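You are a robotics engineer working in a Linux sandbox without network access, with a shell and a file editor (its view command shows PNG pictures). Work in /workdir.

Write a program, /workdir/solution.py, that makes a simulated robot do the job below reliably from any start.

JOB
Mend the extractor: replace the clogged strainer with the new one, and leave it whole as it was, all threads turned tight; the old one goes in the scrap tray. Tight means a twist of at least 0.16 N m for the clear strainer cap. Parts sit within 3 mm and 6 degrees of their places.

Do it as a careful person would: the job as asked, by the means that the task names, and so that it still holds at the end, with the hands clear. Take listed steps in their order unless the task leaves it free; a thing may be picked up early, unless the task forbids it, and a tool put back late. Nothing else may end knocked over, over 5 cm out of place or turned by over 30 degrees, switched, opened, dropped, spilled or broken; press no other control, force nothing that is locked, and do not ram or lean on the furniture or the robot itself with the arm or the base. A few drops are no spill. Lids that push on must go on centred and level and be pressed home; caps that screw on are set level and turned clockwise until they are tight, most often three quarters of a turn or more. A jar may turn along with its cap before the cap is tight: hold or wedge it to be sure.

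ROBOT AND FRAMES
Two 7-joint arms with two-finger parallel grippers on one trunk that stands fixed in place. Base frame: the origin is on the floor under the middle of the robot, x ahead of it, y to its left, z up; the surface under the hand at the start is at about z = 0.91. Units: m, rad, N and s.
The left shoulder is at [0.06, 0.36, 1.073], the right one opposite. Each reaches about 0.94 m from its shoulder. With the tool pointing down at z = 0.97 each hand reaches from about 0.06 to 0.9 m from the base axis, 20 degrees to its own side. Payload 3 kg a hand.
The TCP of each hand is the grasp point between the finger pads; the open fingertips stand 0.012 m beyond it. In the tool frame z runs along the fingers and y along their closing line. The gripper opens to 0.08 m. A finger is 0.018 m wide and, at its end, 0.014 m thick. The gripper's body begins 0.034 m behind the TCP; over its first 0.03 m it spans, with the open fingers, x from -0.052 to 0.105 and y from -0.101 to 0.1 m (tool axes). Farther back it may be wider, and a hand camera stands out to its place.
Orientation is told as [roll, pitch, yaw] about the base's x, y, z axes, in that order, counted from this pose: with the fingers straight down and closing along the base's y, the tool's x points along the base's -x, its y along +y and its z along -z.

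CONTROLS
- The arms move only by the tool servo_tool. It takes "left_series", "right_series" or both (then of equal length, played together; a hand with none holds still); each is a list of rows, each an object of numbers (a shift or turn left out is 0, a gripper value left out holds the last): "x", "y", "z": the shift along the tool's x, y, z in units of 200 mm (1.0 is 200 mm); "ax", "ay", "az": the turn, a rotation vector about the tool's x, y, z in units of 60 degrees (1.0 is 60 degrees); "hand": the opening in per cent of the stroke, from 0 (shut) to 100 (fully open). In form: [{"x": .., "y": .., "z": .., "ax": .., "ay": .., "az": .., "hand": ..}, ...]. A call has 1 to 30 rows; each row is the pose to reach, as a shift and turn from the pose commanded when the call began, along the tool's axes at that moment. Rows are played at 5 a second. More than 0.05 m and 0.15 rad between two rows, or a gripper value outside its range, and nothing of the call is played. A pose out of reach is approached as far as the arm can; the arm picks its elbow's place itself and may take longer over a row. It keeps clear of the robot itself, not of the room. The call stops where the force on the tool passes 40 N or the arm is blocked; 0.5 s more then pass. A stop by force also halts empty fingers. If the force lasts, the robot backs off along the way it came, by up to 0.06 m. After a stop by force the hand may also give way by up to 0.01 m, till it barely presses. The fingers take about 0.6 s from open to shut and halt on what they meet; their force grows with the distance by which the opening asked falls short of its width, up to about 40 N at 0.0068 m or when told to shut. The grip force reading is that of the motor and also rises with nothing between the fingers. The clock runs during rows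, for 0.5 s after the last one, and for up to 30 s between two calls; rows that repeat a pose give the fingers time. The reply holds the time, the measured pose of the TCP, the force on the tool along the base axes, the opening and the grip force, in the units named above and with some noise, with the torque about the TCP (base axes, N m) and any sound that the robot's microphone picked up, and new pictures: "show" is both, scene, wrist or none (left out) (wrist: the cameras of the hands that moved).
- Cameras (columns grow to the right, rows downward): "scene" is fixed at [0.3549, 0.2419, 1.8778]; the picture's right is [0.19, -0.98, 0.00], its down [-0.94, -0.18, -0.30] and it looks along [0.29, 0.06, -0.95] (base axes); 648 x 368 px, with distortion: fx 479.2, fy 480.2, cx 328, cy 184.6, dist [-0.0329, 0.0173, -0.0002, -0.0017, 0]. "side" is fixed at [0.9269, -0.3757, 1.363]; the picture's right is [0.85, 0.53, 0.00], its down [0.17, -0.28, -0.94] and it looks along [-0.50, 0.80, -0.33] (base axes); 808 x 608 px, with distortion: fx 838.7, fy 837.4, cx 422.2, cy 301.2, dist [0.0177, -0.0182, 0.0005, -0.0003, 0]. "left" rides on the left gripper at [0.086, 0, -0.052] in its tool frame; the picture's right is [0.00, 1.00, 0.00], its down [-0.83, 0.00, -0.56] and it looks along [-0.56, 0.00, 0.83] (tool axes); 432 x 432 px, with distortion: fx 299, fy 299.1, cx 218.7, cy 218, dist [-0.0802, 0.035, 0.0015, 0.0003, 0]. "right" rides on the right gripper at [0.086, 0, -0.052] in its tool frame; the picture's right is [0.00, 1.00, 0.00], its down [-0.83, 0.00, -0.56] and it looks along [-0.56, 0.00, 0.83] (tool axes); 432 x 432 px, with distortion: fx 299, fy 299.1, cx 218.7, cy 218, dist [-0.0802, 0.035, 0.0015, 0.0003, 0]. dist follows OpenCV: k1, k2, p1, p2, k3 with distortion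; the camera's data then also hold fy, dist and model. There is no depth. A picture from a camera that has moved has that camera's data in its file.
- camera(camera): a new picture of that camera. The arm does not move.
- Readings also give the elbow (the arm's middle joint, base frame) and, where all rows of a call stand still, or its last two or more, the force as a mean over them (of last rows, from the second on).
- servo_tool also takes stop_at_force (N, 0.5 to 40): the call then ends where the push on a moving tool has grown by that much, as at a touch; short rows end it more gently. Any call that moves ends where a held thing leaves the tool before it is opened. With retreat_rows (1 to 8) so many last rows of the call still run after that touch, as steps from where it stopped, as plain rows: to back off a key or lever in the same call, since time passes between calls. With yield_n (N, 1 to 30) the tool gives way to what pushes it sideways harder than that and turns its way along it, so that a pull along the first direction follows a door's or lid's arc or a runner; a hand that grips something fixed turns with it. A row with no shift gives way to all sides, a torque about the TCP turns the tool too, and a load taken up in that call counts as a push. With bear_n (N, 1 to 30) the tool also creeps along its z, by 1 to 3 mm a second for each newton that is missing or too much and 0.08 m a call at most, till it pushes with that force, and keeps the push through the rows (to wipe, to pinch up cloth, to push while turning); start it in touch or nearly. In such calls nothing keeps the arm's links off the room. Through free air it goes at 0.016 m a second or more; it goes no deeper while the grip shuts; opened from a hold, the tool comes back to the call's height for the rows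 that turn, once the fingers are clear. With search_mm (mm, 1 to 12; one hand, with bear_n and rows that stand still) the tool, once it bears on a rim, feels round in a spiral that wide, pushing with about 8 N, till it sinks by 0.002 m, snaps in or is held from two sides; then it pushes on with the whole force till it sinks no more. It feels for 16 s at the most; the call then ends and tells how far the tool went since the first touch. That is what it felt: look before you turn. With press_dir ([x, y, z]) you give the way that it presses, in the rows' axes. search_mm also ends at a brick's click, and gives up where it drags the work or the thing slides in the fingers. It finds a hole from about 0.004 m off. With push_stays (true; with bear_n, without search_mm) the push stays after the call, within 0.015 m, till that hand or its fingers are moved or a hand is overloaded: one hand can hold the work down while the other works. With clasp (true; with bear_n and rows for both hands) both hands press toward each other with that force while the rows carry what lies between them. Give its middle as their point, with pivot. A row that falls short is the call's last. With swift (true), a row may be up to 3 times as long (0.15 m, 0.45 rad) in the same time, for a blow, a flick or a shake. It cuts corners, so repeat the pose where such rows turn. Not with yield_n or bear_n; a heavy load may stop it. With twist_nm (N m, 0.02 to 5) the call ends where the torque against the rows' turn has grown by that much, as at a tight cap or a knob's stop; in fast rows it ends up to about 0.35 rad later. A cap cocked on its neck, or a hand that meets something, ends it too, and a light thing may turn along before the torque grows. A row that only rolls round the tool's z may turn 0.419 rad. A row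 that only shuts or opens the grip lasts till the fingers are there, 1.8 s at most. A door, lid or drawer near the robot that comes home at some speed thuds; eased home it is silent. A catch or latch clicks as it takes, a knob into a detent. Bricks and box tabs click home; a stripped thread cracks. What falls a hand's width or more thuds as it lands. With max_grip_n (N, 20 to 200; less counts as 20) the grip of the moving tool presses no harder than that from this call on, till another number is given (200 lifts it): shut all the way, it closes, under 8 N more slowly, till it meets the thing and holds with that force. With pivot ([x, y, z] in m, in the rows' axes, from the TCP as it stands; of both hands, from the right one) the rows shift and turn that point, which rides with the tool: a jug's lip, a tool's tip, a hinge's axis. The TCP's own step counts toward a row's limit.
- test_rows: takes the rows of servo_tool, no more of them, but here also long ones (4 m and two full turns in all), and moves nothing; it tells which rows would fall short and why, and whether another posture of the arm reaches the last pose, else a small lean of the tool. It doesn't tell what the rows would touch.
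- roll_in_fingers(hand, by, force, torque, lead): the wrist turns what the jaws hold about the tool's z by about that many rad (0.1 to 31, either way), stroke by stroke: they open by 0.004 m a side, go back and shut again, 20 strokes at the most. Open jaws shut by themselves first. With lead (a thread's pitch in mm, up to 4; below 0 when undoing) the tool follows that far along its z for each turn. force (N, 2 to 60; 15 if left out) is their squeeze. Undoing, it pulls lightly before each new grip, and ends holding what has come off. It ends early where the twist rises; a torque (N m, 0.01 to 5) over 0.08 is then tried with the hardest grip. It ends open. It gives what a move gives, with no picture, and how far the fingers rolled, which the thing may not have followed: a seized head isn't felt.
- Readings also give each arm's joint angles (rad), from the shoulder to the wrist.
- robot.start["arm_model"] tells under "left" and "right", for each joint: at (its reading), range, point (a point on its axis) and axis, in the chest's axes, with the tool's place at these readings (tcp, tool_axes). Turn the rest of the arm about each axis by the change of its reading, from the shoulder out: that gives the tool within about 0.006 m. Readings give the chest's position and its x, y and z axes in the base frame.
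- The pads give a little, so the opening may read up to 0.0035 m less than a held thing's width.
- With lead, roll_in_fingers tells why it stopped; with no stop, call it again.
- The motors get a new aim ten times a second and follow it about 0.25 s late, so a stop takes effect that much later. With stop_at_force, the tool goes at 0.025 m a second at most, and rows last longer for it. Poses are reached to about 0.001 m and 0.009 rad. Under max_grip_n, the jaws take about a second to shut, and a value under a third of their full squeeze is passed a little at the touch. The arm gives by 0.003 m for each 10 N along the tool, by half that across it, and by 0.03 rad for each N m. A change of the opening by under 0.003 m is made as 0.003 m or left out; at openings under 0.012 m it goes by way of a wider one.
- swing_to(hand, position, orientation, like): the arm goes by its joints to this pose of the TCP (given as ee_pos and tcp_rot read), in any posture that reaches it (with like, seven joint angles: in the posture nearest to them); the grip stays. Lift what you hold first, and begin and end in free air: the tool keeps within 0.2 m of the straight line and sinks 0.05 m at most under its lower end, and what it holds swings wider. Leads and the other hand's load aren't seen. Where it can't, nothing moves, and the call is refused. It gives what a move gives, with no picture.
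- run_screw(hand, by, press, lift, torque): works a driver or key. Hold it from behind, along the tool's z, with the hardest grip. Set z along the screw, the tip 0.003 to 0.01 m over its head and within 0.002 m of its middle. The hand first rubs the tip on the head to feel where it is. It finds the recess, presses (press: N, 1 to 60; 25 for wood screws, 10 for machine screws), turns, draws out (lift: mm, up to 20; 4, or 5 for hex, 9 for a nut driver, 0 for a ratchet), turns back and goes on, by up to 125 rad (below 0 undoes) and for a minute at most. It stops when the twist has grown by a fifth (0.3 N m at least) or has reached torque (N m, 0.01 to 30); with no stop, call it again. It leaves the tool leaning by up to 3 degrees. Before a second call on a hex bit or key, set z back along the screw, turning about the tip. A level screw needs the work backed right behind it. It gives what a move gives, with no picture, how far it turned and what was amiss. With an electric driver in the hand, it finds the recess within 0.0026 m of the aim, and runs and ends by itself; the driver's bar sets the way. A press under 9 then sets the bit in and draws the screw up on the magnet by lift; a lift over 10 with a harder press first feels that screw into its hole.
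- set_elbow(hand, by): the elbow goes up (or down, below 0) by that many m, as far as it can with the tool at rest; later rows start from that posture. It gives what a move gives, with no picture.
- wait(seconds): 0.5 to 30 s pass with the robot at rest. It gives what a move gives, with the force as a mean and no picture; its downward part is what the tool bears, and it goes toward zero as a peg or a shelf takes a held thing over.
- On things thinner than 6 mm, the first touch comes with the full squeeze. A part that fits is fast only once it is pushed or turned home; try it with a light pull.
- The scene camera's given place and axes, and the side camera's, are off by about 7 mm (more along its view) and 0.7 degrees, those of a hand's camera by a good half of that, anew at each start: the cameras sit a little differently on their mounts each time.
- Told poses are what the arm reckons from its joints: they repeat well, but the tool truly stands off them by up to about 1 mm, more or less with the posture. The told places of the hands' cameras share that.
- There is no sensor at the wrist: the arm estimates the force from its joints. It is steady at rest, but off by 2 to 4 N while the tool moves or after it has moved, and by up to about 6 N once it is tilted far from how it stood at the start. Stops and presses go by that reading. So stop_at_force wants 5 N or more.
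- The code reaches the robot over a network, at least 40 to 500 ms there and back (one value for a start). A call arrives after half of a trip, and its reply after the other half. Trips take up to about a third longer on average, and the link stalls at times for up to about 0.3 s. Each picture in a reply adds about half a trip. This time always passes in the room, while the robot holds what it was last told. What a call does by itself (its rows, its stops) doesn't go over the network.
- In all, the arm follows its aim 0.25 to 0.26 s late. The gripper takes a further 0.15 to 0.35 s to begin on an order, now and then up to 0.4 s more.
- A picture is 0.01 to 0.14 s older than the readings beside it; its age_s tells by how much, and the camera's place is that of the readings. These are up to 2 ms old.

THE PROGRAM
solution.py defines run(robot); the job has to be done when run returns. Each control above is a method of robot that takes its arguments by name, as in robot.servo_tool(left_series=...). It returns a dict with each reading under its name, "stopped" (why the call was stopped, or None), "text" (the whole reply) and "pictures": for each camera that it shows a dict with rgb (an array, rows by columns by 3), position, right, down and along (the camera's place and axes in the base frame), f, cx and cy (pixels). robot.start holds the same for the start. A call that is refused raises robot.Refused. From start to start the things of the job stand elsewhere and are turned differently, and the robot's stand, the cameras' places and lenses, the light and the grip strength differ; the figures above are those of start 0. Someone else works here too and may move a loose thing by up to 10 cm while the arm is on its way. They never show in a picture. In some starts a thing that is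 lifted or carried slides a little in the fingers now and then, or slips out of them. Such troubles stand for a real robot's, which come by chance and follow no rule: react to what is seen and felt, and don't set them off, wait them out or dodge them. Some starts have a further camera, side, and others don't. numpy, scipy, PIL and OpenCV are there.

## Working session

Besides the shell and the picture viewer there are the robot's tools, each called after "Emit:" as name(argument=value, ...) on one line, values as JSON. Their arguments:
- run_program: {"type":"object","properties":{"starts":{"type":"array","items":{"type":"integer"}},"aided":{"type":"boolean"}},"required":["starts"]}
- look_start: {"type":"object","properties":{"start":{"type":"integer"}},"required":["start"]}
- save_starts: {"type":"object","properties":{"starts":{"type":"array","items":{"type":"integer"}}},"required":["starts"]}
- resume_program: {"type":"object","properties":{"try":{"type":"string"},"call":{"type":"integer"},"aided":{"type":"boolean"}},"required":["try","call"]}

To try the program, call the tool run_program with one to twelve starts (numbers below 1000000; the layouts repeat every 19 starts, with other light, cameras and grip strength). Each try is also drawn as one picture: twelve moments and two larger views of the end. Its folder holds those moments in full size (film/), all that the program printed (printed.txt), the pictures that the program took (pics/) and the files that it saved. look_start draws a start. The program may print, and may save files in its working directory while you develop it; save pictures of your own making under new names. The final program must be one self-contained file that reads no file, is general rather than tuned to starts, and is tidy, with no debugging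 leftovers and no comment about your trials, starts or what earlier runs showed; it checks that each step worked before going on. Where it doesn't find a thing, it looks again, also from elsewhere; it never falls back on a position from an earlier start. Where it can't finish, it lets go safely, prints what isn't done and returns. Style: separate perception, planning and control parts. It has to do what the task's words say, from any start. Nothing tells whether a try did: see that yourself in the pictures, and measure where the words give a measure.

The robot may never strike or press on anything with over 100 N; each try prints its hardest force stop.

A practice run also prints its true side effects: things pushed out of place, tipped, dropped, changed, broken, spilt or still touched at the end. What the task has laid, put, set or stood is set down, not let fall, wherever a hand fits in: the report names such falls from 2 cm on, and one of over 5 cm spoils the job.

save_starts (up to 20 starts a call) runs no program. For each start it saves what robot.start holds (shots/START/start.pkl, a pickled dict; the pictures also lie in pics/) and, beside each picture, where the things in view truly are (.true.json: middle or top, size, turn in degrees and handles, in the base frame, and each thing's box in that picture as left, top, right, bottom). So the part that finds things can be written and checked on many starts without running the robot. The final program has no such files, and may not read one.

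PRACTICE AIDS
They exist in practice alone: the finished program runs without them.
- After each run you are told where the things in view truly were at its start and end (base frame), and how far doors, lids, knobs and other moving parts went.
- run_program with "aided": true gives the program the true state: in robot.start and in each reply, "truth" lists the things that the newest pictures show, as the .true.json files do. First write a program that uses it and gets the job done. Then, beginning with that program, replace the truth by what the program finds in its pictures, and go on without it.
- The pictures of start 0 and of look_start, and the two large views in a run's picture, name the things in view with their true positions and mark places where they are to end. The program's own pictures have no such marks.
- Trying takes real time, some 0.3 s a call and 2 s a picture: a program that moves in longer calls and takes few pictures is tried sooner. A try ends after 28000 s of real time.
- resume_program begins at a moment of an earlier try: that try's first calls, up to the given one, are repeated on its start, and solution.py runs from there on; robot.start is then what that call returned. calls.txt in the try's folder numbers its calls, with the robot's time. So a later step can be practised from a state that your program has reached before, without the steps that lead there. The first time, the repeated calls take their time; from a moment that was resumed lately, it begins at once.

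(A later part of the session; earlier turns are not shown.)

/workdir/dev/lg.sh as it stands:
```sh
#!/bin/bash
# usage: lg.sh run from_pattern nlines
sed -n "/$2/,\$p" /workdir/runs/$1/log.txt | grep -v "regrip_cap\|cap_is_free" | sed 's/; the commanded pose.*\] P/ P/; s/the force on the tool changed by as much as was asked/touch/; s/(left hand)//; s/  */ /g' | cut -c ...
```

Emit:
run_program(starts=[215,216,217,218,219,224,227,229,230,231,232,233])

```text
start 215: the program ran to its end; ended at 456 s after 219 calls; force stops 0; side effects: none; picture: runs/016_start215/film.png
truly, at the start (base frame, m): strainer middle [0.568, 0.268, 0.938], turned 11.0 degrees; clear strainer cap middle [0.68, 0.442, 1.02], turned -90.0 degrees; clogged strainer middle [0.68, 0.442, 1.013], turned -90.0 degrees; scrap top [0.67, 0.286, 0.914], turned -141.0 degrees
truly, at the end (base frame, m): strainer middle [0.681, 0.441, 1.013], turned 17.0 degrees; clear strainer cap middle [0.68, 0.442, 1.02], turned -39.0 degrees; clogged strainer middle [0.668, 0.285, 0.942], turned -102.0 degrees; scrap top [0.67, 0.286, 0.914], turned -141.0 degrees; extractor middle [0.68, 0.485, 0.964], turned -90.0 degrees; scrap tray middle [0.67, 0.286, 0.922], turned -141.0 degrees; kitchen scale tare button middle [0.964, 0.415, 0.929], slid to -0.0 (shut 0.0, open 0.002); top wide drawer middle [0.722, 0.275, 0.752], slid to 0.0 (shut 0.0, open 0.42); kitchen scale middle [1.05, 0.47, 0.919], turned -90.0 degrees
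truly, parts that move: kitchen scale tare button slides from 0 (shut) to 2 (open) mm: -0 at the start, -0 to -0 on the way, -0 at the end; top wide drawer slides from 0 (shut) to 420 (open) mm: 0 at the start, 0 to 0 on the way, 0 at the end; middle wide drawer slides from 0 (shut) to 420 (open) mm: 0 at the start, 0 to 0 on the way, 0 at the end
The extractor is mended.

start 216: the program ran to its end; ended at 779 s after 348 calls; force stops 0; side effects: none; picture: runs/016_start216/film.png
truly, at the start (base frame, m): strainer middle [0.524, 0.306, 0.938], turned -30.0 degrees; clear strainer cap middle [0.63, 0.392, 1.02], turned -90.0 degrees; clogged strainer middle [0.63, 0.392, 1.013], turned -90.0 degrees; scrap top [0.645, 0.255, 0.914], turned -90.0 degrees; extractor middle [0.63, 0.435, 0.964], turned -90.0 degrees; scrap tray middle [0.645, 0.255, 0.922], turned -90.0 degrees; dirty beaker middle [0.78, -0.09, 0.946], turned -30.0 degrees
truly, at the end (base frame, m): strainer middle [0.628, 0.392, 1.013], turned -70.0 degrees; clear strainer cap middle [0.629, 0.392, 1.02], turned -156.0 degrees; clogged strainer middle [0.644, 0.254, 0.942], turned -85.0 degrees; scrap top [0.645, 0.255, 0.914], turned -90.0 degrees; extractor middle [0.63, 0.435, 0.964], turned -91.0 degrees; scrap tray middle [0.645, 0.255, 0.922], turned -90.0 degrees; kitchen scale tare button middle [0.914, 0.365, 0.929], slid to -0.0 (shut 0.0, open 0.002); medium measuring cylinder middle [0.95, 0.18, 1.01], turned -90.0 degrees; top wide drawer middle [0.672, 0.225, 0.752], slid to 0.0 (shut 0.0, open 0.42); kitchen scale middle [1.0, 0.42, 0.919], turned -90.0 degrees
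truly, parts that move: kitchen scale tare button slides from 0 (shut) to 2 (open) mm: -0 at the start, -0 to -0 on the way, -0 at the end; top wide drawer slides from 0 (shut) to 420 (open) mm: 0 at the start, 0 to 0 on the way, 0 at the end; middle wide drawer slides from 0 (shut) to 420 (open) mm: 0 at the start, 0 to 0 on the way, 0 at the end
Setback: the arm stopped: stopped in row 5 (left hand): the held thing left the tool; the commanded pose is now the measured one.
Setback: the cap had to be moved clear.
Setback: the cap had to be moved clear.
Setback: the cap has to be taken anew.
The extractor is mended.

start 217: the program ran to its end; ended at 470 s after 239 calls; force stops 0; side effects: none; picture: runs/016_start217/film.png
truly, at the start (base frame, m): strainer middle [0.628, 0.35, 0.938], turned -93.0 degrees; clear strainer cap middle [0.73, 0.392, 1.02], turned -90.0 degrees; clogged strainer middle [0.73, 0.392, 1.013], turned -90.0 degrees; scrap top [0.669, 0.19, 0.914], turned -44.0 degrees; scrap tray middle [0.669, 0.19, 0.922], turned -44.0 degrees; extractor middle [0.73, 0.435, 0.964], turned -90.0 degrees
truly, at the end (base frame, m): strainer middle [0.729, 0.391, 1.013], turned -92.0 degrees; clear strainer cap middle [0.729, 0.391, 1.02], turned -43.0 degrees; clogged strainer middle [0.668, 0.188, 0.942], turned -131.0 degrees; scrap top [0.669, 0.19, 0.914], turned -44.0 degrees; extractor middle [0.73, 0.434, 0.964], turned -90.0 degrees; scrap tray middle [0.669, 0.19, 0.922], turned -44.0 degrees; medium measuring cylinder middle [1.05, 0.18, 1.01], turned -90.0 degrees; top wide drawer middle [0.772, 0.225, 0.752], slid to 0.0 (shut 0.0, open 0.42); kitchen scale middle [1.1, 0.42, 0.919], turned -90.0 degrees
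truly, parts that move: kitchen scale tare button slides from 0 (shut) to 2 (open) mm: -0 at the start, -0 to -0 on the way, -0 at the end; top wide drawer slides from 0 (shut) to 420 (open) mm: 0 at the start, 0 to 0 on the way, 0 at the end; middle wide drawer slides from 0 (shut) to 420 (open) mm: 0 at the start, 0 to 0 on the way, 0 at the end
The extractor is mended.

start 218: the program ran to its end; ended at 473 s after 228 calls; force stops 0; side effects: none; picture: runs/016_start218/film.png
truly, at the start (base frame, m): strainer middle [0.563, 0.304, 0.938], turned -124.0 degrees; clear strainer cap middle [0.68, 0.442, 1.02], turned -90.0 degrees; clogged strainer middle [0.68, 0.442, 1.013], turned -90.0 degrees; scrap top [0.661, 0.31, 0.914], turned -105.0 degrees
truly, at the end (base frame, m): strainer middle [0.681, 0.441, 1.013], turned -124.0 degrees; clear strainer cap middle [0.68, 0.441, 1.02], turned -40.0 degrees; clogged strainer middle [0.66, 0.308, 0.942], turned -85.0 degrees; scrap top [0.661, 0.31, 0.914], turned -105.0 degrees; extractor middle [0.68, 0.484, 0.964], turned -90.0 degrees; scrap tray middle [0.661, 0.31, 0.922], turned -105.0 degrees; kitchen scale tare button middle [0.964, 0.415, 0.929], slid to -0.0 (shut 0.0, open 0.002); medium measuring cylinder middle [1.0, 0.23, 1.01], turned -90.0 degrees; top wide drawer middle [0.722, 0.275, 0.752], slid to 0.0 (shut 0.0, open 0.42); kitchen scale middle [1.05, 0.47, 0.919], turned -90.0 degrees
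truly, parts that move: kitchen scale tare button slides from 0 (shut) to 2 (open) mm: -0 at the start, -0 to -0 on the way, -0 at the end; top wide drawer slides from 0 (shut) to 420 (open) mm: 0 at the start, 0 to 0 on the way, 0 at the end; middle wide drawer slides from 0 (shut) to 420 (open) mm: 0 at the start, 0 to 0 on the way, 0 at the end
The extractor is mended.

start 219: the program ran to its end; ended at 477 s after 267 calls; force stops 0; side effects: none; picture: runs/016_start219/film.png
truly, at the start (base frame, m): strainer middle [0.515, 0.299, 0.938], turned -125.0 degrees; clear strainer cap middle [0.63, 0.442, 1.02], turned -90.0 degrees; clogged strainer middle [0.63, 0.442, 1.013], turned -90.0 degrees; scrap top [0.645, 0.305, 0.914], turned -90.0 degrees; extractor middle [0.63, 0.485, 0.964], turned -90.0 degrees; scrap tray middle [0.645, 0.305, 0.922], turned -90.0 degrees; dirty beaker middle [0.78, -0.04, 0.946], turned -30.0 degrees
truly, at the end (base frame, m): strainer middle [0.63, 0.441, 1.013], turned -125.0 degrees; clear strainer cap middle [0.629, 0.441, 1.021], turned -38.0 degrees; clogged strainer middle [0.645, 0.303, 0.942], turned -85.0 degrees; scrap top [0.645, 0.305, 0.914], turned -90.0 degrees; extractor middle [0.63, 0.484, 0.964], turned -91.0 degrees; scrap tray middle [0.645, 0.305, 0.922], turned -90.0 degrees; medium measuring cylinder middle [0.95, 0.23, 1.01], turned -90.0 degrees; top wide drawer middle [0.672, 0.275, 0.752], slid to 0.0 (shut 0.0, open 0.42); kitchen scale middle [1.0, 0.47, 0.919], turned -90.0 degrees
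truly, parts that move: kitchen scale tare button slides from 0 (shut) to 2 (open) mm: -0 at the start, -0 to -0 on the way, -0 at the end; top wide drawer slides from 0 (shut) to 420 (open) mm: 0 at the start, 0 to 0 on the way, 0 at the end; middle wide drawer slides from 0 (shut) to 420 (open) mm: 0 at the start, 0 to 0 on the way, 0 at the end
The extractor is mended.

start 224: the program ran to its end; ended at 589 s after 262 calls; force stops 0; side effects: none; picture: runs/016_start224/film.png
truly, at the start (base frame, m): strainer middle [0.615, 0.213, 0.938], turned 26.0 degrees; clear strainer cap middle [0.63, 0.392, 1.02], turned -90.0 degrees; clogged strainer middle [0.63, 0.392, 1.013], turned -90.0 degrees; scrap top [0.506, 0.198, 0.914], turned 84.0 degrees; extractor middle [0.63, 0.435, 0.964], turned -90.0 degrees; scrap tray middle [0.506, 0.198, 0.922], turned 84.0 degrees
truly, at the end (base frame, m): strainer middle [0.629, 0.392, 1.013], turned 25.0 degrees; clear strainer cap middle [0.629, 0.392, 1.02], turned 48.0 degrees; clogged strainer middle [0.504, 0.195, 0.942], turned -132.0 degrees; scrap top [0.506, 0.198, 0.914], turned 84.0 degrees; extractor middle [0.63, 0.435, 0.964], turned -90.0 degrees; scrap tray middle [0.506, 0.198, 0.922], turned 84.0 degrees; kitchen scale tare button middle [0.914, 0.365, 0.929], slid to -0.0 (shut 0.0, open 0.002); medium measuring cylinder middle [0.95, 0.18, 1.01], turned -90.0 degrees; top wide drawer middle [0.672, 0.225, 0.752], slid to 0.0 (shut 0.0, open 0.42); kitchen scale middle [1.0, 0.42, 0.919], turned -90.0 degrees
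truly, parts that move: kitchen scale tare button slides from 0 (shut) to 2 (open) mm: -0 at the start, -0 to -0 on the way, -0 at the end; middle wide drawer slides from 0 (shut) to 420 (open) mm: 0 at the start, 0 to 0 on the way, 0 at the end; top wide drawer slides from 0 (shut) to 420 (open) mm: 0 at the start, 0 to 0 on the way, 0 at the end
Setback: the cap is not where it was.
The extractor is mended.

start 227: the program ran to its end; ended at 430 s after 218 calls; force stops 0; side effects: none; picture: runs/016_start227/film.png
truly, at the start (base frame, m): strainer middle [0.693, 0.141, 0.938], turned 97.0 degrees; clear strainer cap middle [0.73, 0.392, 1.02], turned -90.0 degrees; clogged strainer middle [0.73, 0.392, 1.013], turned -90.0 degrees; scrap top [0.699, 0.247, 0.914], turned -155.0 degrees
truly, at the end (base frame, m): strainer middle [0.73, 0.39, 1.013], turned 133.0 degrees; clear strainer cap middle [0.73, 0.392, 1.02], turned -39.0 degrees; clogged strainer middle [0.697, 0.246, 0.942], turned -103.0 degrees; scrap top [0.699, 0.247, 0.914], turned -155.0 degrees; extractor middle [0.73, 0.435, 0.964], turned -90.0 degrees; scrap tray middle [0.699, 0.247, 0.922], turned -155.0 degrees; kitchen scale tare button middle [1.014, 0.365, 0.929], slid to -0.0 (shut 0.0, open 0.002); medium measuring cylinder middle [1.05, 0.18, 1.01], turned -90.0 degrees; top wide drawer middle [0.772, 0.225, 0.752], slid to 0.0 (shut 0.0, open 0.42); kitchen scale middle [1.1, 0.42, 0.919], turned -90.0 degrees
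truly, parts that move: kitchen scale tare button slides from 0 (shut) to 2 (open) mm: -0 at the start, -0 to -0 on the way, -0 at the end; top wide drawer slides from 0 (shut) to 420 (open) mm: 0 at the start, 0 to 0 on the way, 0 at the end; middle wide drawer slides from 0 (shut) to 420 (open) mm: 0 at the start, 0 to 0 on the way, 0 at the end
The extractor is mended.

start 229: the program ran to its end; ended at 524 s after 249 calls; force stops 0; side effects: none; picture: runs/016_start229/film.png
truly, at the start (base frame, m): strainer middle [0.549, 0.448, 0.938], turned 142.0 degrees; clear strainer cap middle [0.68, 0.392, 1.02], turned -90.0 degrees; clogged strainer middle [0.68, 0.392, 1.013], turned -90.0 degrees; scrap top [0.587, 0.177, 0.914], turned 14.0 degrees; scrap tray middle [0.587, 0.177, 0.922], turned 14.0 degrees; extractor middle [0.68, 0.435, 0.964], turned -90.0 degrees
truly, at the end (base frame, m): strainer middle [0.679, 0.392, 1.013], turned 121.0 degrees; clear strainer cap middle [0.68, 0.391, 1.021], turned -34.0 degrees; clogged strainer middle [0.584, 0.176, 0.942], turned -132.0 degrees; scrap top [0.587, 0.177, 0.914], turned 14.0 degrees; extractor middle [0.68, 0.434, 0.964], turned -90.0 degrees; scrap tray middle [0.587, 0.177, 0.922], turned 14.0 degrees; kitchen scale tare button middle [0.964, 0.365, 0.929], slid to -0.0 (shut 0.0, open 0.002); medium measuring cylinder middle [1.0, 0.18, 1.01], turned -90.0 degrees; top wide drawer middle [0.722, 0.225, 0.752], slid to 0.0 (shut 0.0, open 0.42); kitchen scale middle [1.05, 0.42, 0.919], turned -90.0 degrees
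truly, parts that move: kitchen scale tare button slides from 0 (shut) to 2 (open) mm: -0 at the start, -0 to -0 on the way, -0 at the end; top wide drawer slides from 0 (shut) to 420 (open) mm: 0 at the start, 0 to 0 on the way, 0 at the end; middle wide drawer slides from 0 (shut) to 420 (open) mm: 0 at the start, 0 to 0 on the way, 0 at the end
Setback: the new strainer is not seated.
The extractor is mended.

start 230: the program ran to its end; ended at 1196 s after 438 calls; force stops 0; side effects: ex strainer on the floor; picture: runs/016_start230/film.png
truly, at the start (base frame, m): strainer middle [0.482, 0.391, 0.938], turned -5.0 degrees; clear strainer cap middle [0.63, 0.392, 1.02], turned -90.0 degrees; clogged strainer middle [0.63, 0.392, 1.013], turned -90.0 degrees; scrap top [0.645, 0.255, 0.914], turned -90.0 degrees; dirty beaker middle [0.78, -0.09, 0.946], turned -30.0 degrees; scrap tray middle [0.645, 0.255, 0.922], turned -90.0 degrees; extractor middle [0.63, 0.435, 0.964], turned -90.0 degrees
truly, at the end (base frame, m): strainer middle [0.079, 0.319, 0.014], turned -157.0 degrees; clear strainer cap middle [0.518, 0.295, 0.935], turned -118.0 degrees; clogged strainer middle [0.644, 0.253, 0.942], turned -85.0 degrees; scrap top [0.645, 0.255, 0.914], turned -90.0 degrees; extractor middle [0.63, 0.435, 0.964], turned -90.0 degrees; scrap tray middle [0.645, 0.255, 0.922], turned -90.0 degrees; kitchen scale tare button middle [0.914, 0.365, 0.929], slid to -0.0 (shut 0.0, open 0.002); medium measuring cylinder middle [0.95, 0.18, 1.01], turned -90.0 degrees; top wide drawer middle [0.671, 0.225, 0.752], slid to 0.0 (shut 0.0, open 0.42); kitchen scale middle [1.0, 0.42, 0.919], turned -90.0 degrees
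truly, parts that move: kitchen scale tare button slides from 0 (shut) to 2 (open) mm: -0 at the start, -0 to -0 on the way, -0 at the end; top wide drawer slides from 0 (shut) to 420 (open) mm: 0 at the start, 0 to 0 on the way, 0 at the end
Setback: the arm stopped: stopped in row 4 (left hand): the held thing left the tool; the commanded pose is now the measured one.
Setback: the new strainer was not found.
Setback: the new strainer was not found.
Setback: the new strainer was not found.
Setback: the arm stopped: stopped in row 14 (left hand): the arm was blocked; the commanded pose is now the measured one.
Setback: the arm stopped: stopped in row 4 (left hand): the arm was blocked; the commanded pose is now the measured one.
Setback: the arm stopped: stopped in row 16 (left hand): the arm was blocked (forearm on something outside); the commanded pose is now the measured one.
Setback: the arm stopped: stopped in row 5 (left hand): the arm was blocked (forearm on something outside); the commanded pose is now the measured one.
Setback: the arm stopped: stopped in row 6 (left hand): the arm was blocked (forearm on something outside); the commanded pose is now the measured one.
Setback: the arm stopped: stopped in row 5 (left hand): the arm was blocked (forearm on something outside); the commanded pose is now the measured one.
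Setback: the arm stopped: stopped in row 6 (left hand): the arm was blocked (forearm on something outside); the commanded pose is now the measured one.
Setback: the arm stopped: stopped in row 4 (left hand): the arm was blocked (forearm on something outside); the commanded pose is now the measured one.
Not done: putting the new strainer in; screwing the cap on.

start 231: the program ran to its end; ended at 450 s after 230 calls; force stops 0; side effects: none; picture: runs/016_start231/film.png
truly, at the start (base frame, m): strainer middle [0.701, 0.129, 0.938], turned -168.0 degrees; clear strainer cap middle [0.78, 0.392, 1.02], turned -90.0 degrees; clogged strainer middle [0.78, 0.392, 1.013], turned -90.0 degrees; scrap top [0.772, 0.262, 0.914], turned 141.0 degrees; extractor middle [0.78, 0.435, 0.964], turned -90.0 degrees
truly, at the end (base frame, m): strainer middle [0.781, 0.39, 1.013], turned -168.0 degrees; clear strainer cap middle [0.78, 0.391, 1.02], turned -41.0 degrees; clogged strainer middle [0.772, 0.26, 0.942], turned -90.0 degrees; scrap top [0.772, 0.262, 0.914], turned 141.0 degrees; extractor middle [0.78, 0.434, 0.964], turned -90.0 degrees; scrap tray middle [0.772, 0.262, 0.922], turned 141.0 degrees; medium measuring cylinder middle [1.1, 0.18, 1.01], turned -90.0 degrees; top wide drawer middle [0.822, 0.225, 0.752], slid to 0.0 (shut 0.0, open 0.42); kitchen scale middle [1.15, 0.42, 0.919], turned -90.0 degrees
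truly, parts that move: kitchen scale tare button slides from 0 (shut) to 2 (open) mm: -0 at the start, -0 to -0 on the way, -0 at the end; top wide drawer slides from 0 (shut) to 420 (open) mm: 0 at the start, 0 to 0 on the way, 0 at the end; middle wide drawer slides from 0 (shut) to 420 (open) mm: 0 at the start, 0 to 0 on the way, 0 at the end
The extractor is mended.

start 232: the program ran to its end; ended at 710 s after 287 calls; force stops 0; side effects: none; picture: runs/016_start232/film.png
truly, at the start (base frame, m): strainer middle [0.584, 0.279, 0.938], turned 154.0 degrees; clear strainer cap middle [0.73, 0.392, 1.02], turned -90.0 degrees; clogged strainer middle [0.73, 0.392, 1.013], turned -90.0 degrees; scrap top [0.708, 0.274, 0.914], turned -88.0 degrees; extractor middle [0.73, 0.435, 0.964], turned -90.0 degrees
truly, at the end (base frame, m): strainer middle [0.729, 0.392, 1.013], turned 155.0 degrees; clear strainer cap middle [0.729, 0.391, 1.02], turned -72.0 degrees; clogged strainer middle [0.707, 0.272, 0.942], turned -85.0 degrees; scrap top [0.708, 0.274, 0.914], turned -88.0 degrees; extractor middle [0.729, 0.434, 0.964], turned -90.0 degrees; scrap tray middle [0.708, 0.274, 0.922], turned -88.0 degrees; top wide drawer middle [0.772, 0.225, 0.752], slid to 0.0 (shut 0.0, open 0.42); kitchen scale middle [1.1, 0.42, 0.919], turned -90.0 degrees
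truly, parts that move: kitchen scale tare button slides from 0 (shut) to 2 (open) mm: -0 at the start, -0 to -0 on the way, -0 at the end; top wide drawer slides from 0 (shut) to 420 (open) mm: 0 at the start, 0 to 0 on the way, 0 at the end; middle wide drawer slides from 0 (shut) to 420 (open) mm: 0 at the start, 0 to 0 on the way, 0 at the end
Setback: the cap is not where it was.
Setback: the cap has to be taken anew.
The extractor is mended.

start 233: the program ran to its end; ended at 556 s after 278 calls; force stops 0; side effects: none; picture: runs/016_start233/film.png
truly, at the start (base frame, m): strainer middle [0.602, 0.133, 0.938], turned -169.0 degrees; clear strainer cap middle [0.73, 0.392, 1.02], turned -90.0 degrees; clogged strainer middle [0.73, 0.392, 1.013], turned -90.0 degrees; scrap top [0.706, 0.223, 0.914], turned 16.0 degrees; scrap tray middle [0.706, 0.223, 0.922], turned 16.0 degrees
truly, at the end (base frame, m): strainer middle [0.728, 0.392, 1.013], turned -172.0 degrees; clear strainer cap middle [0.729, 0.391, 1.02], turned -41.0 degrees; clogged strainer middle [0.703, 0.221, 0.942], turned -131.0 degrees; scrap top [0.706, 0.223, 0.914], turned 16.0 degrees; extractor middle [0.729, 0.434, 0.964], turned -90.0 degrees; scrap tray middle [0.706, 0.223, 0.922], turned 16.0 degrees; medium measuring cylinder middle [1.05, 0.18, 1.01], turned -90.0 degrees; top wide drawer middle [0.772, 0.225, 0.752], slid to 0.0 (shut 0.0, open 0.42)
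truly, parts that move: kitchen scale tare button slides from 0 (shut) to 2 (open) mm: -0 at the start, -0 to -0 on the way, -0 at the end; top wide drawer slides from 0 (shut) to 420 (open) mm: 0 at the start, 0 to 0 on the way, 0 at the end; middle wide drawer slides from 0 (shut) to 420 (open) mm: 0 at the start, 0 to 0 on the way, 0 at the end
Setback: the arm stopped: stopped in row 3 (left hand): the held thing left the tool; the commanded pose is now the measured one.
The extractor is mended.
```

```bash
cd /workdir; dev/lg.sh 016_start230 "grip new" 8; grep -n "blocked\|SETBACK" runs/016_start230/log.txt | sed 's/; the commanded pose.*\] P/ P/' | cut -c1-220; echo; dev/lg.sh 016_start233 "left the tool" 6; grep -B4 "left the tool" runs/016_start233/log.txt | cut -c1-200 | head -4; echo; grep -B3 "left the tool" runs/016_start216/log.txt | cut -c1-200 | head -3; dev/lg.sh 016_start216 "left the tool" 60 | grep -v "first_reached -> None\|find_"
```

```text
 263.1 grip new strainer -> None | P([0.4828 0.3905 0.9543] y0.20 p-0.01) w 0.0267 F [-1.3 -1.8 0.8] Tz 0.09 hold 0.0000 0.0167 -0.005 foot -0.0008 (4s)
 266.6 lift -> None | P([0.4826 0.3904 0.9886] y0.20 p-0.01) w 0.0267 F [-1.2 -1.2 0.7] Tz -0.03 hold 0.0000 0.0167 -0.005 foot 0.0335 (4s)
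 268.1 stop stopped in row 4 : the held thing left the tool P([0.5282 0.3907 1.0374] y0.20 p-0.00) [-1. -1.7 -0.1]
 272.2 recover -> None | P([0.5286 0.3907 1.0378] y0.20 p-0.01) w 0.0510 F [-0.6 -1.4 0.6] Tz 0.17 (3s)
 276.5 find_extractor -> Footprint(xy=array([0.6309, 0.3906]), yaw=np.float64(1.546)) (1s)
 276.5 find_tray -> Footprint(xy=array([0.6452, 0.255 ]), yaw=np.float64(1.5730000000000002)) (0s)
 295.1 search_part new strainer -> [0: ] (22s)
 295.1 search_part new strainer -> [5: S(0.66 [0.9602 0.1787 0.9388] tilt 0 az -89) S(0.60 [0.9744 0.1771 0.9241] tilt 90 az 173)] (10s)
130:1004.1   stop stopped in row 14 (left hand): the arm was blocked P([0.7525 0.3946 1.0867] y0.36 p-0.10) [-1.7 -0.7  0.3]
132:1008.0   stop stopped in row 4 (left hand): the arm was blocked P([0.7516 0.3945 1.087 ] y0.36 p-0.10) [-1.8 -0.4  1.1]
145:1168.1   stop stopped in row 16 (left hand): the arm was blocked (forearm on something outside) P([0.6257 0.3845 1.1111] y0.50 p0.00) [-1.8 -1.8  0.6]
149:1173.5   stop stopped in row 5 (left hand): the arm was blocked (forearm on something outside) P([0.6251 0.3822 1.1117] y0.41 p-0.00) [-0.5 -0.8  0.3]
153:1178.0   stop stopped in row 6 (left hand): the arm was blocked (forearm on something outside) P([0.6256 0.384  1.1123] y0.18 p-0.00) [-0.9 -1.6  0.8]
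157:1183.1   stop stopped in row 5 (left hand): the arm was blocked (forearm on something outside) P([0.6259 0.3842 1.1129] y0.10 p-0.01) [-1.5 -1.4  0.9]
161:1187.5   stop stopped in row 6 (left hand): the arm was blocked (forearm on something outside) P([0.6266 0.3858 1.1127] y-0.10 p-0.01) [-2.4 -1.4  0.5]
165:1192.8   stop stopped in row 4 (left hand): the arm was blocked (forearm on something outside) P([0.6273 0.3824 1.1148] y-0.18 p-0.01) [-1.4 -1.8  2. ]

 258.1 stop stopped in row 3 : the held thing left the tool P([0.6023 0.1341 0.9883] y0.20 p0.01) [-1.4 -1.8 -0.1]
 258.1 lift SETBACK the arm stopped: stopped in row 3 : the held thing left the tool; the commanded pose is now the measured one
 262.0 recover -> None | P([0.6022 0.1341 0.9881] y0.20 p0.01) w 0.0512 F [-1.4 -1.8 -0.1] Tz -0.10 (3s)
 266.1 find_extractor -> Footprint(xy=array([0.7306, 0.3909]), yaw=np.float64(1.555)) (1s)
 266.1 find_tray -> Footprint(xy=array([0.7056, 0.2229]), yaw=np.float64(0.272)) (0s)
 282.3 search_part new strainer -> [2: S(0.83 [0.6018 0.1339 0.9388] tilt 0 az -124) S(0.75 [0.6017 0.1339 0.9391] tilt 180 az 90)] (28s)
 239.7 fit_near new strainer -> S(0.86 [0.602  0.1334 0.9378] tilt 0 az 170)  (0s)
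 242.1 fit_near new strainer -> S(0.84 [0.602  0.1333 0.9379] tilt 0 az 170)  (0s)
 251.0 fit_near new strainer -> S(0.69 [0.6019 0.1332 0.9393] tilt 0 az 159)  (0s)
 254.6 grip new strainer -> None | P([0.6029 0.1341 0.9542] y0.20 p0.01) w 0.0271 F [-1.8 -1.1  1.2] Tz 0.18 hold 0.0009 0.0163 0.010 foot -0.0012 (3s)

 292.2 fit_near cap -> S(0.83 [0.49   0.381  0.9341] tilt 0 az -147)  (0s)
 296.0 grip cap -> None | P([0.4897 0.3803 0.9477] y0.10 p0.00) w 0.0499 F [-1.  -1.1  0.9] Tz 0.07 hold -0.0003 0.0136 0.002 foot -0.0000 (3s)
 299.4 lift  -> None | P([0.4894 0.38   0.9817] y0.10 p0.00) w 0.0499 F [-1.5 -0.5  0.5] Tz 0.04 hold -0.0003 0.0136 0.002 foot 0.0340 (5s)
 301.0 stop stopped in row 5 : the held thing left the tool P([0.4927 0.381 1.0682] y0.14 p0.00) [-0.3 0.4 1.6]
 305.2 recover -> None | P([0.4925 0.381 1.0684] y0.14 p0.00) w 0.0737 F [-0.8 0.7 1.8] Tz 0.06 (3s)
 323.4 search_part cap -> [1: S(0.78 [0.4957 0.454 0.9339] tilt 90 az 85)] (27s)
 355.3 search_part cap -> [1: S(0.77 [0.4959 0.4536 0.934 ] tilt 90 az 86)] (28s)
 355.3 grasps cap -> [0: ] (0s)
 355.3 grasps cap -> [0: ] (0s)
 355.3 end_grasps cap -> [2: P([0.4959 0.4536 0.951 ] y-0.07 p0.00) P([0.4959 0.4536 0.951 ] y-0.07 p0.30)] (0s)
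 355.3 first_reached -> P([0.4959 0.4536 0.951 ] y-0.07 p0.00) | P([0.5177 0.3578 1.0788] y1.79 p-0.25) w 0.0796 F [-0.1 -0.5 0.5] Tz 0.13 (14s)
 355.3 free_spots cap -> [8: [0.4931 0.3721] [0.5251 0.2281]] (0s)
 381.7 fit_near cap -> S(0.88 [0.4957 0.4536 0.9345] tilt 90 az 85) (0s)
 384.6 fit_near cap -> S(0.79 [0.496 0.4537 0.9345] tilt 90 az 86) (0s)
 393.8 fit_near cap -> S(0.80 [0.4959 0.4537 0.9347] tilt 90 az 85) (0s)
 405.2 stop stopped in row 20 : touch P([0.4935 0.3725 0.952 ] y-0.08 p0.00) [-0.4 -0.5 1. ]
 407.1 shift_by_ends cap -> None | P([0.4936 0.3724 0.952 ] y-0.08 p0.00) w 0.0739 F [-0.5 -0.5 0.9] Tz 0.07 (15s)
 409.4 recover -> None | P([0.4935 0.3724 0.952 ] y-0.08 p0.00) w 0.0739 F [-0.5 -0.5 1. ] Tz 0.07 (1s)
 428.5 search_part cap -> [1: S(0.81 [0.4947 0.373 0.9342] tilt 90 az 85)] (22s)
 428.5 grasps cap -> [0: ] (0s)
 428.5 grasps cap -> [0: ] (0s)
 428.5 end_grasps cap -> [4: P([0.4947 0.373 0.9512] y-0.08 p0.00) P([0.4947 0.373 0.9512] y-0.08 p-0.30)] (0s)
 428.5 first_reached -> P([0.4947 0.373 0.9512] y-0.08 p0.00) | P([0.4891 0.3182 1.0387] y1.50 p-0.24) w 0.0801 F [0.1 0.4 1.4] Tz 0.09 (12s)
 428.5 free_spots cap -> [8: [0.5011 0.4681] [0.5251 0.2281]] (0s)
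 453.7 fit_near cap -> S(0.91 [0.4949 0.3732 0.9341] tilt 90 az 85) (0s)
 456.1 fit_near cap -> S(0.91 [0.4947 0.3731 0.9341] tilt 90 az 85) (0s)
 465.2 fit_near cap -> S(0.85 [0.4953 0.3732 0.9344] tilt 90 az 86) (0s)
 476.2 stop stopped in row 19 : touch P([0.5256 0.2281 0.9516] y-0.08 p0.00) [-0.7 -0.3 0.6]
 477.9 shift_by_ends cap -> None | P([0.5256 0.2281 0.9516] y-0.08 p0.00) w 0.0739 F [-0.6 -0.2 0.6] Tz 0.20 (14s)
 480.1 recover -> None | P([0.5256 0.2281 0.9516] y-0.08 p0.00) w 0.0739 F [-0.7 -0.2 0.5] Tz 0.20 (1s)
 500.1 search_part cap -> [1: S(0.81 [0.5173 0.2297 0.9339] tilt 90 az 85)] (18s)
 500.1 grasps cap -> [10: P([0.5185 0.2437 0.9379] y-1.66 p-0.50) P([0.5185 0.2437 0.9379] y-1.66 p-0.20)] (0s)
 500.1 first_reached -> P([0.5185 0.2437 0.9379] y1.49 p0.60) | P([0.5307 0.203 1.0481] y1.79 p0.00) w 0.0801 F [-0.4 0.5 -0.6] Tz 0.15 (12s)
 522.5 fit_near cap -> S(0.85 [0.5169 0.2299 0.9334] tilt 90 az 85) (0s)
 524.8 fit_near cap -> S(0.86 [0.517 0.2298 0.9337] tilt 90 az 85) (0s)
 533.0 fit_near cap -> S(0.80 [0.5168 0.2299 0.9349] tilt 90 az 85) (0s)
 536.6 grip cap -> None | P([0.5179 0.2439 0.9376] y1.49 p0.60) w 0.0488 F [-1.8 -1.6 0.4] Tz 0.29 hold 0.0094 0.0112 -0.972 foot -0.0005 (4s)
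 540.1 lift -> None | P([0.518 0.2435 0.9721] y1.49 p0.60) w 0.0488 F [-0.8 -1.3 0.8] Tz 0.16 hold 0.0094 0.0112 -0.972 foot 0.0340 (5s)
 540.1 free_spots cap -> [8: [0.5051 0.4281] [0.5011 0.4801]] (0s)
 540.1 set_down_poses cap -> [29: P([0.5057 0.4282 0.9553] y0.20 p-0.66) P([0.5057 0.4281 0.9553] y-0.10 p-0.66)] (1s)
 540.1 first_reached -> P([0.5057 0.4282 0.9553] y0.20 p-0.66) | P([0.518 0.2435 0.9721] y1.49 p0.60) w 0.0488 F [-0.8 -1.3 0.8] Tz 0.16 hold 0.0094 0.0112 -0.972 foot 0.0340 (1s)
 545.9 fit_held cap -> S(0.67 [0.5059 0.4282 0.9731] tilt 18 az 11) (1s)
 545.9 check_hold -> view | P([0.5072 0.4275 0.9893] y0.19 p-0.65) w 0.0484 F [-0.8 -0.3 2. ] Tz 0.09 hold 0.0094 0.0112 -0.972 foot 0.0405 (2s)
 554.3 stop stopped in row 19 : touch P([0.5062 0.4285 0.9563] y0.20 p-0.66) [ 0.2 -0.6 0.9]
 554.3 lower -> 0.0010 | P([0.5062 0.4285 0.9563] y0.20 p-0.66) w 0.0484 F [ 0.2 -0.6 0.9] Tz 0.14 hold 0.0094 0.0112 -0.972 foot 0.0075 (26s)
 557.4 release -> None | P([0.5051 0.4282 1.0113] y0.20 p-0.66) w 0.0735 F [-1.7 -0.6 2.4] Tz 0.01 (3s)
 557.4 fit_near cap -> S(0.83 [0.4943 0.4275 0.9341] tilt 0 az 89) (0s)
 560.2 recover -> None | P([0.5052 0.4281 1.0112] y0.20 p-0.66) w 0.0735 F [-1.7 -0.7 2.3] Tz 0.01 (2s)
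 576.4 search_part cap -> [1: S(0.83 [0.4947 0.4277 0.9339] tilt 0 az 119)] (18s)
 576.4 grasps cap -> [38: P([0.4947 0.4277 0.9479] y0.00 p0.00) P([0.4947 0.4277 0.9479] y0.20 p-0.10)] (1s)
 576.4 first_reached -> P([0.4947 0.4277 0.9479] y0.00 p0.00) | P([0.5079 0.3708 1.0979] y1.80 p0.00) w 0.0794 F [-2.4 -0.4 1.8] Tz 0.13 (9s)
```

View /workdir/runs/016_start230/film.png

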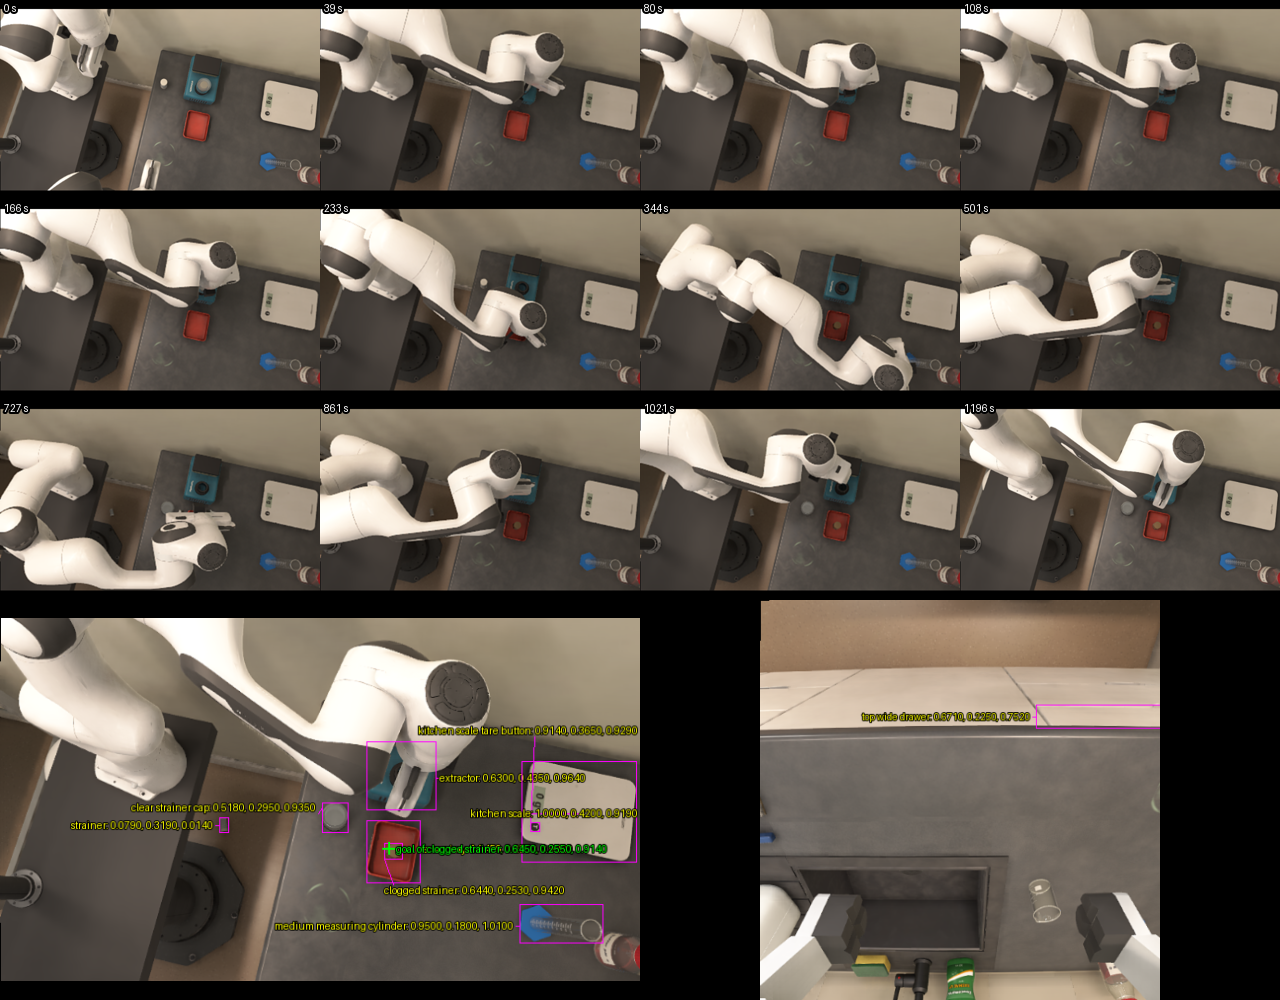

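```bash
cd /workdir; ls; wc -l src/*.py
```

```text
build.py
dev
mont.py
mont2.py
mt.py
pics
runs
shots
solution.py
src
start0
summ.py
v
  176 src/p0_head.py
   73 src/p1_view.py
  156 src/p2_outline.py
  122 src/p3_scene.py
  158 src/p4_find.py
   66 src/p5_calibrate.py
  280 src/p6_plan.py
   98 src/p7_arm.py
  191 src/p8_hand.py
  309 src/p9_job.py
 1629 total
```

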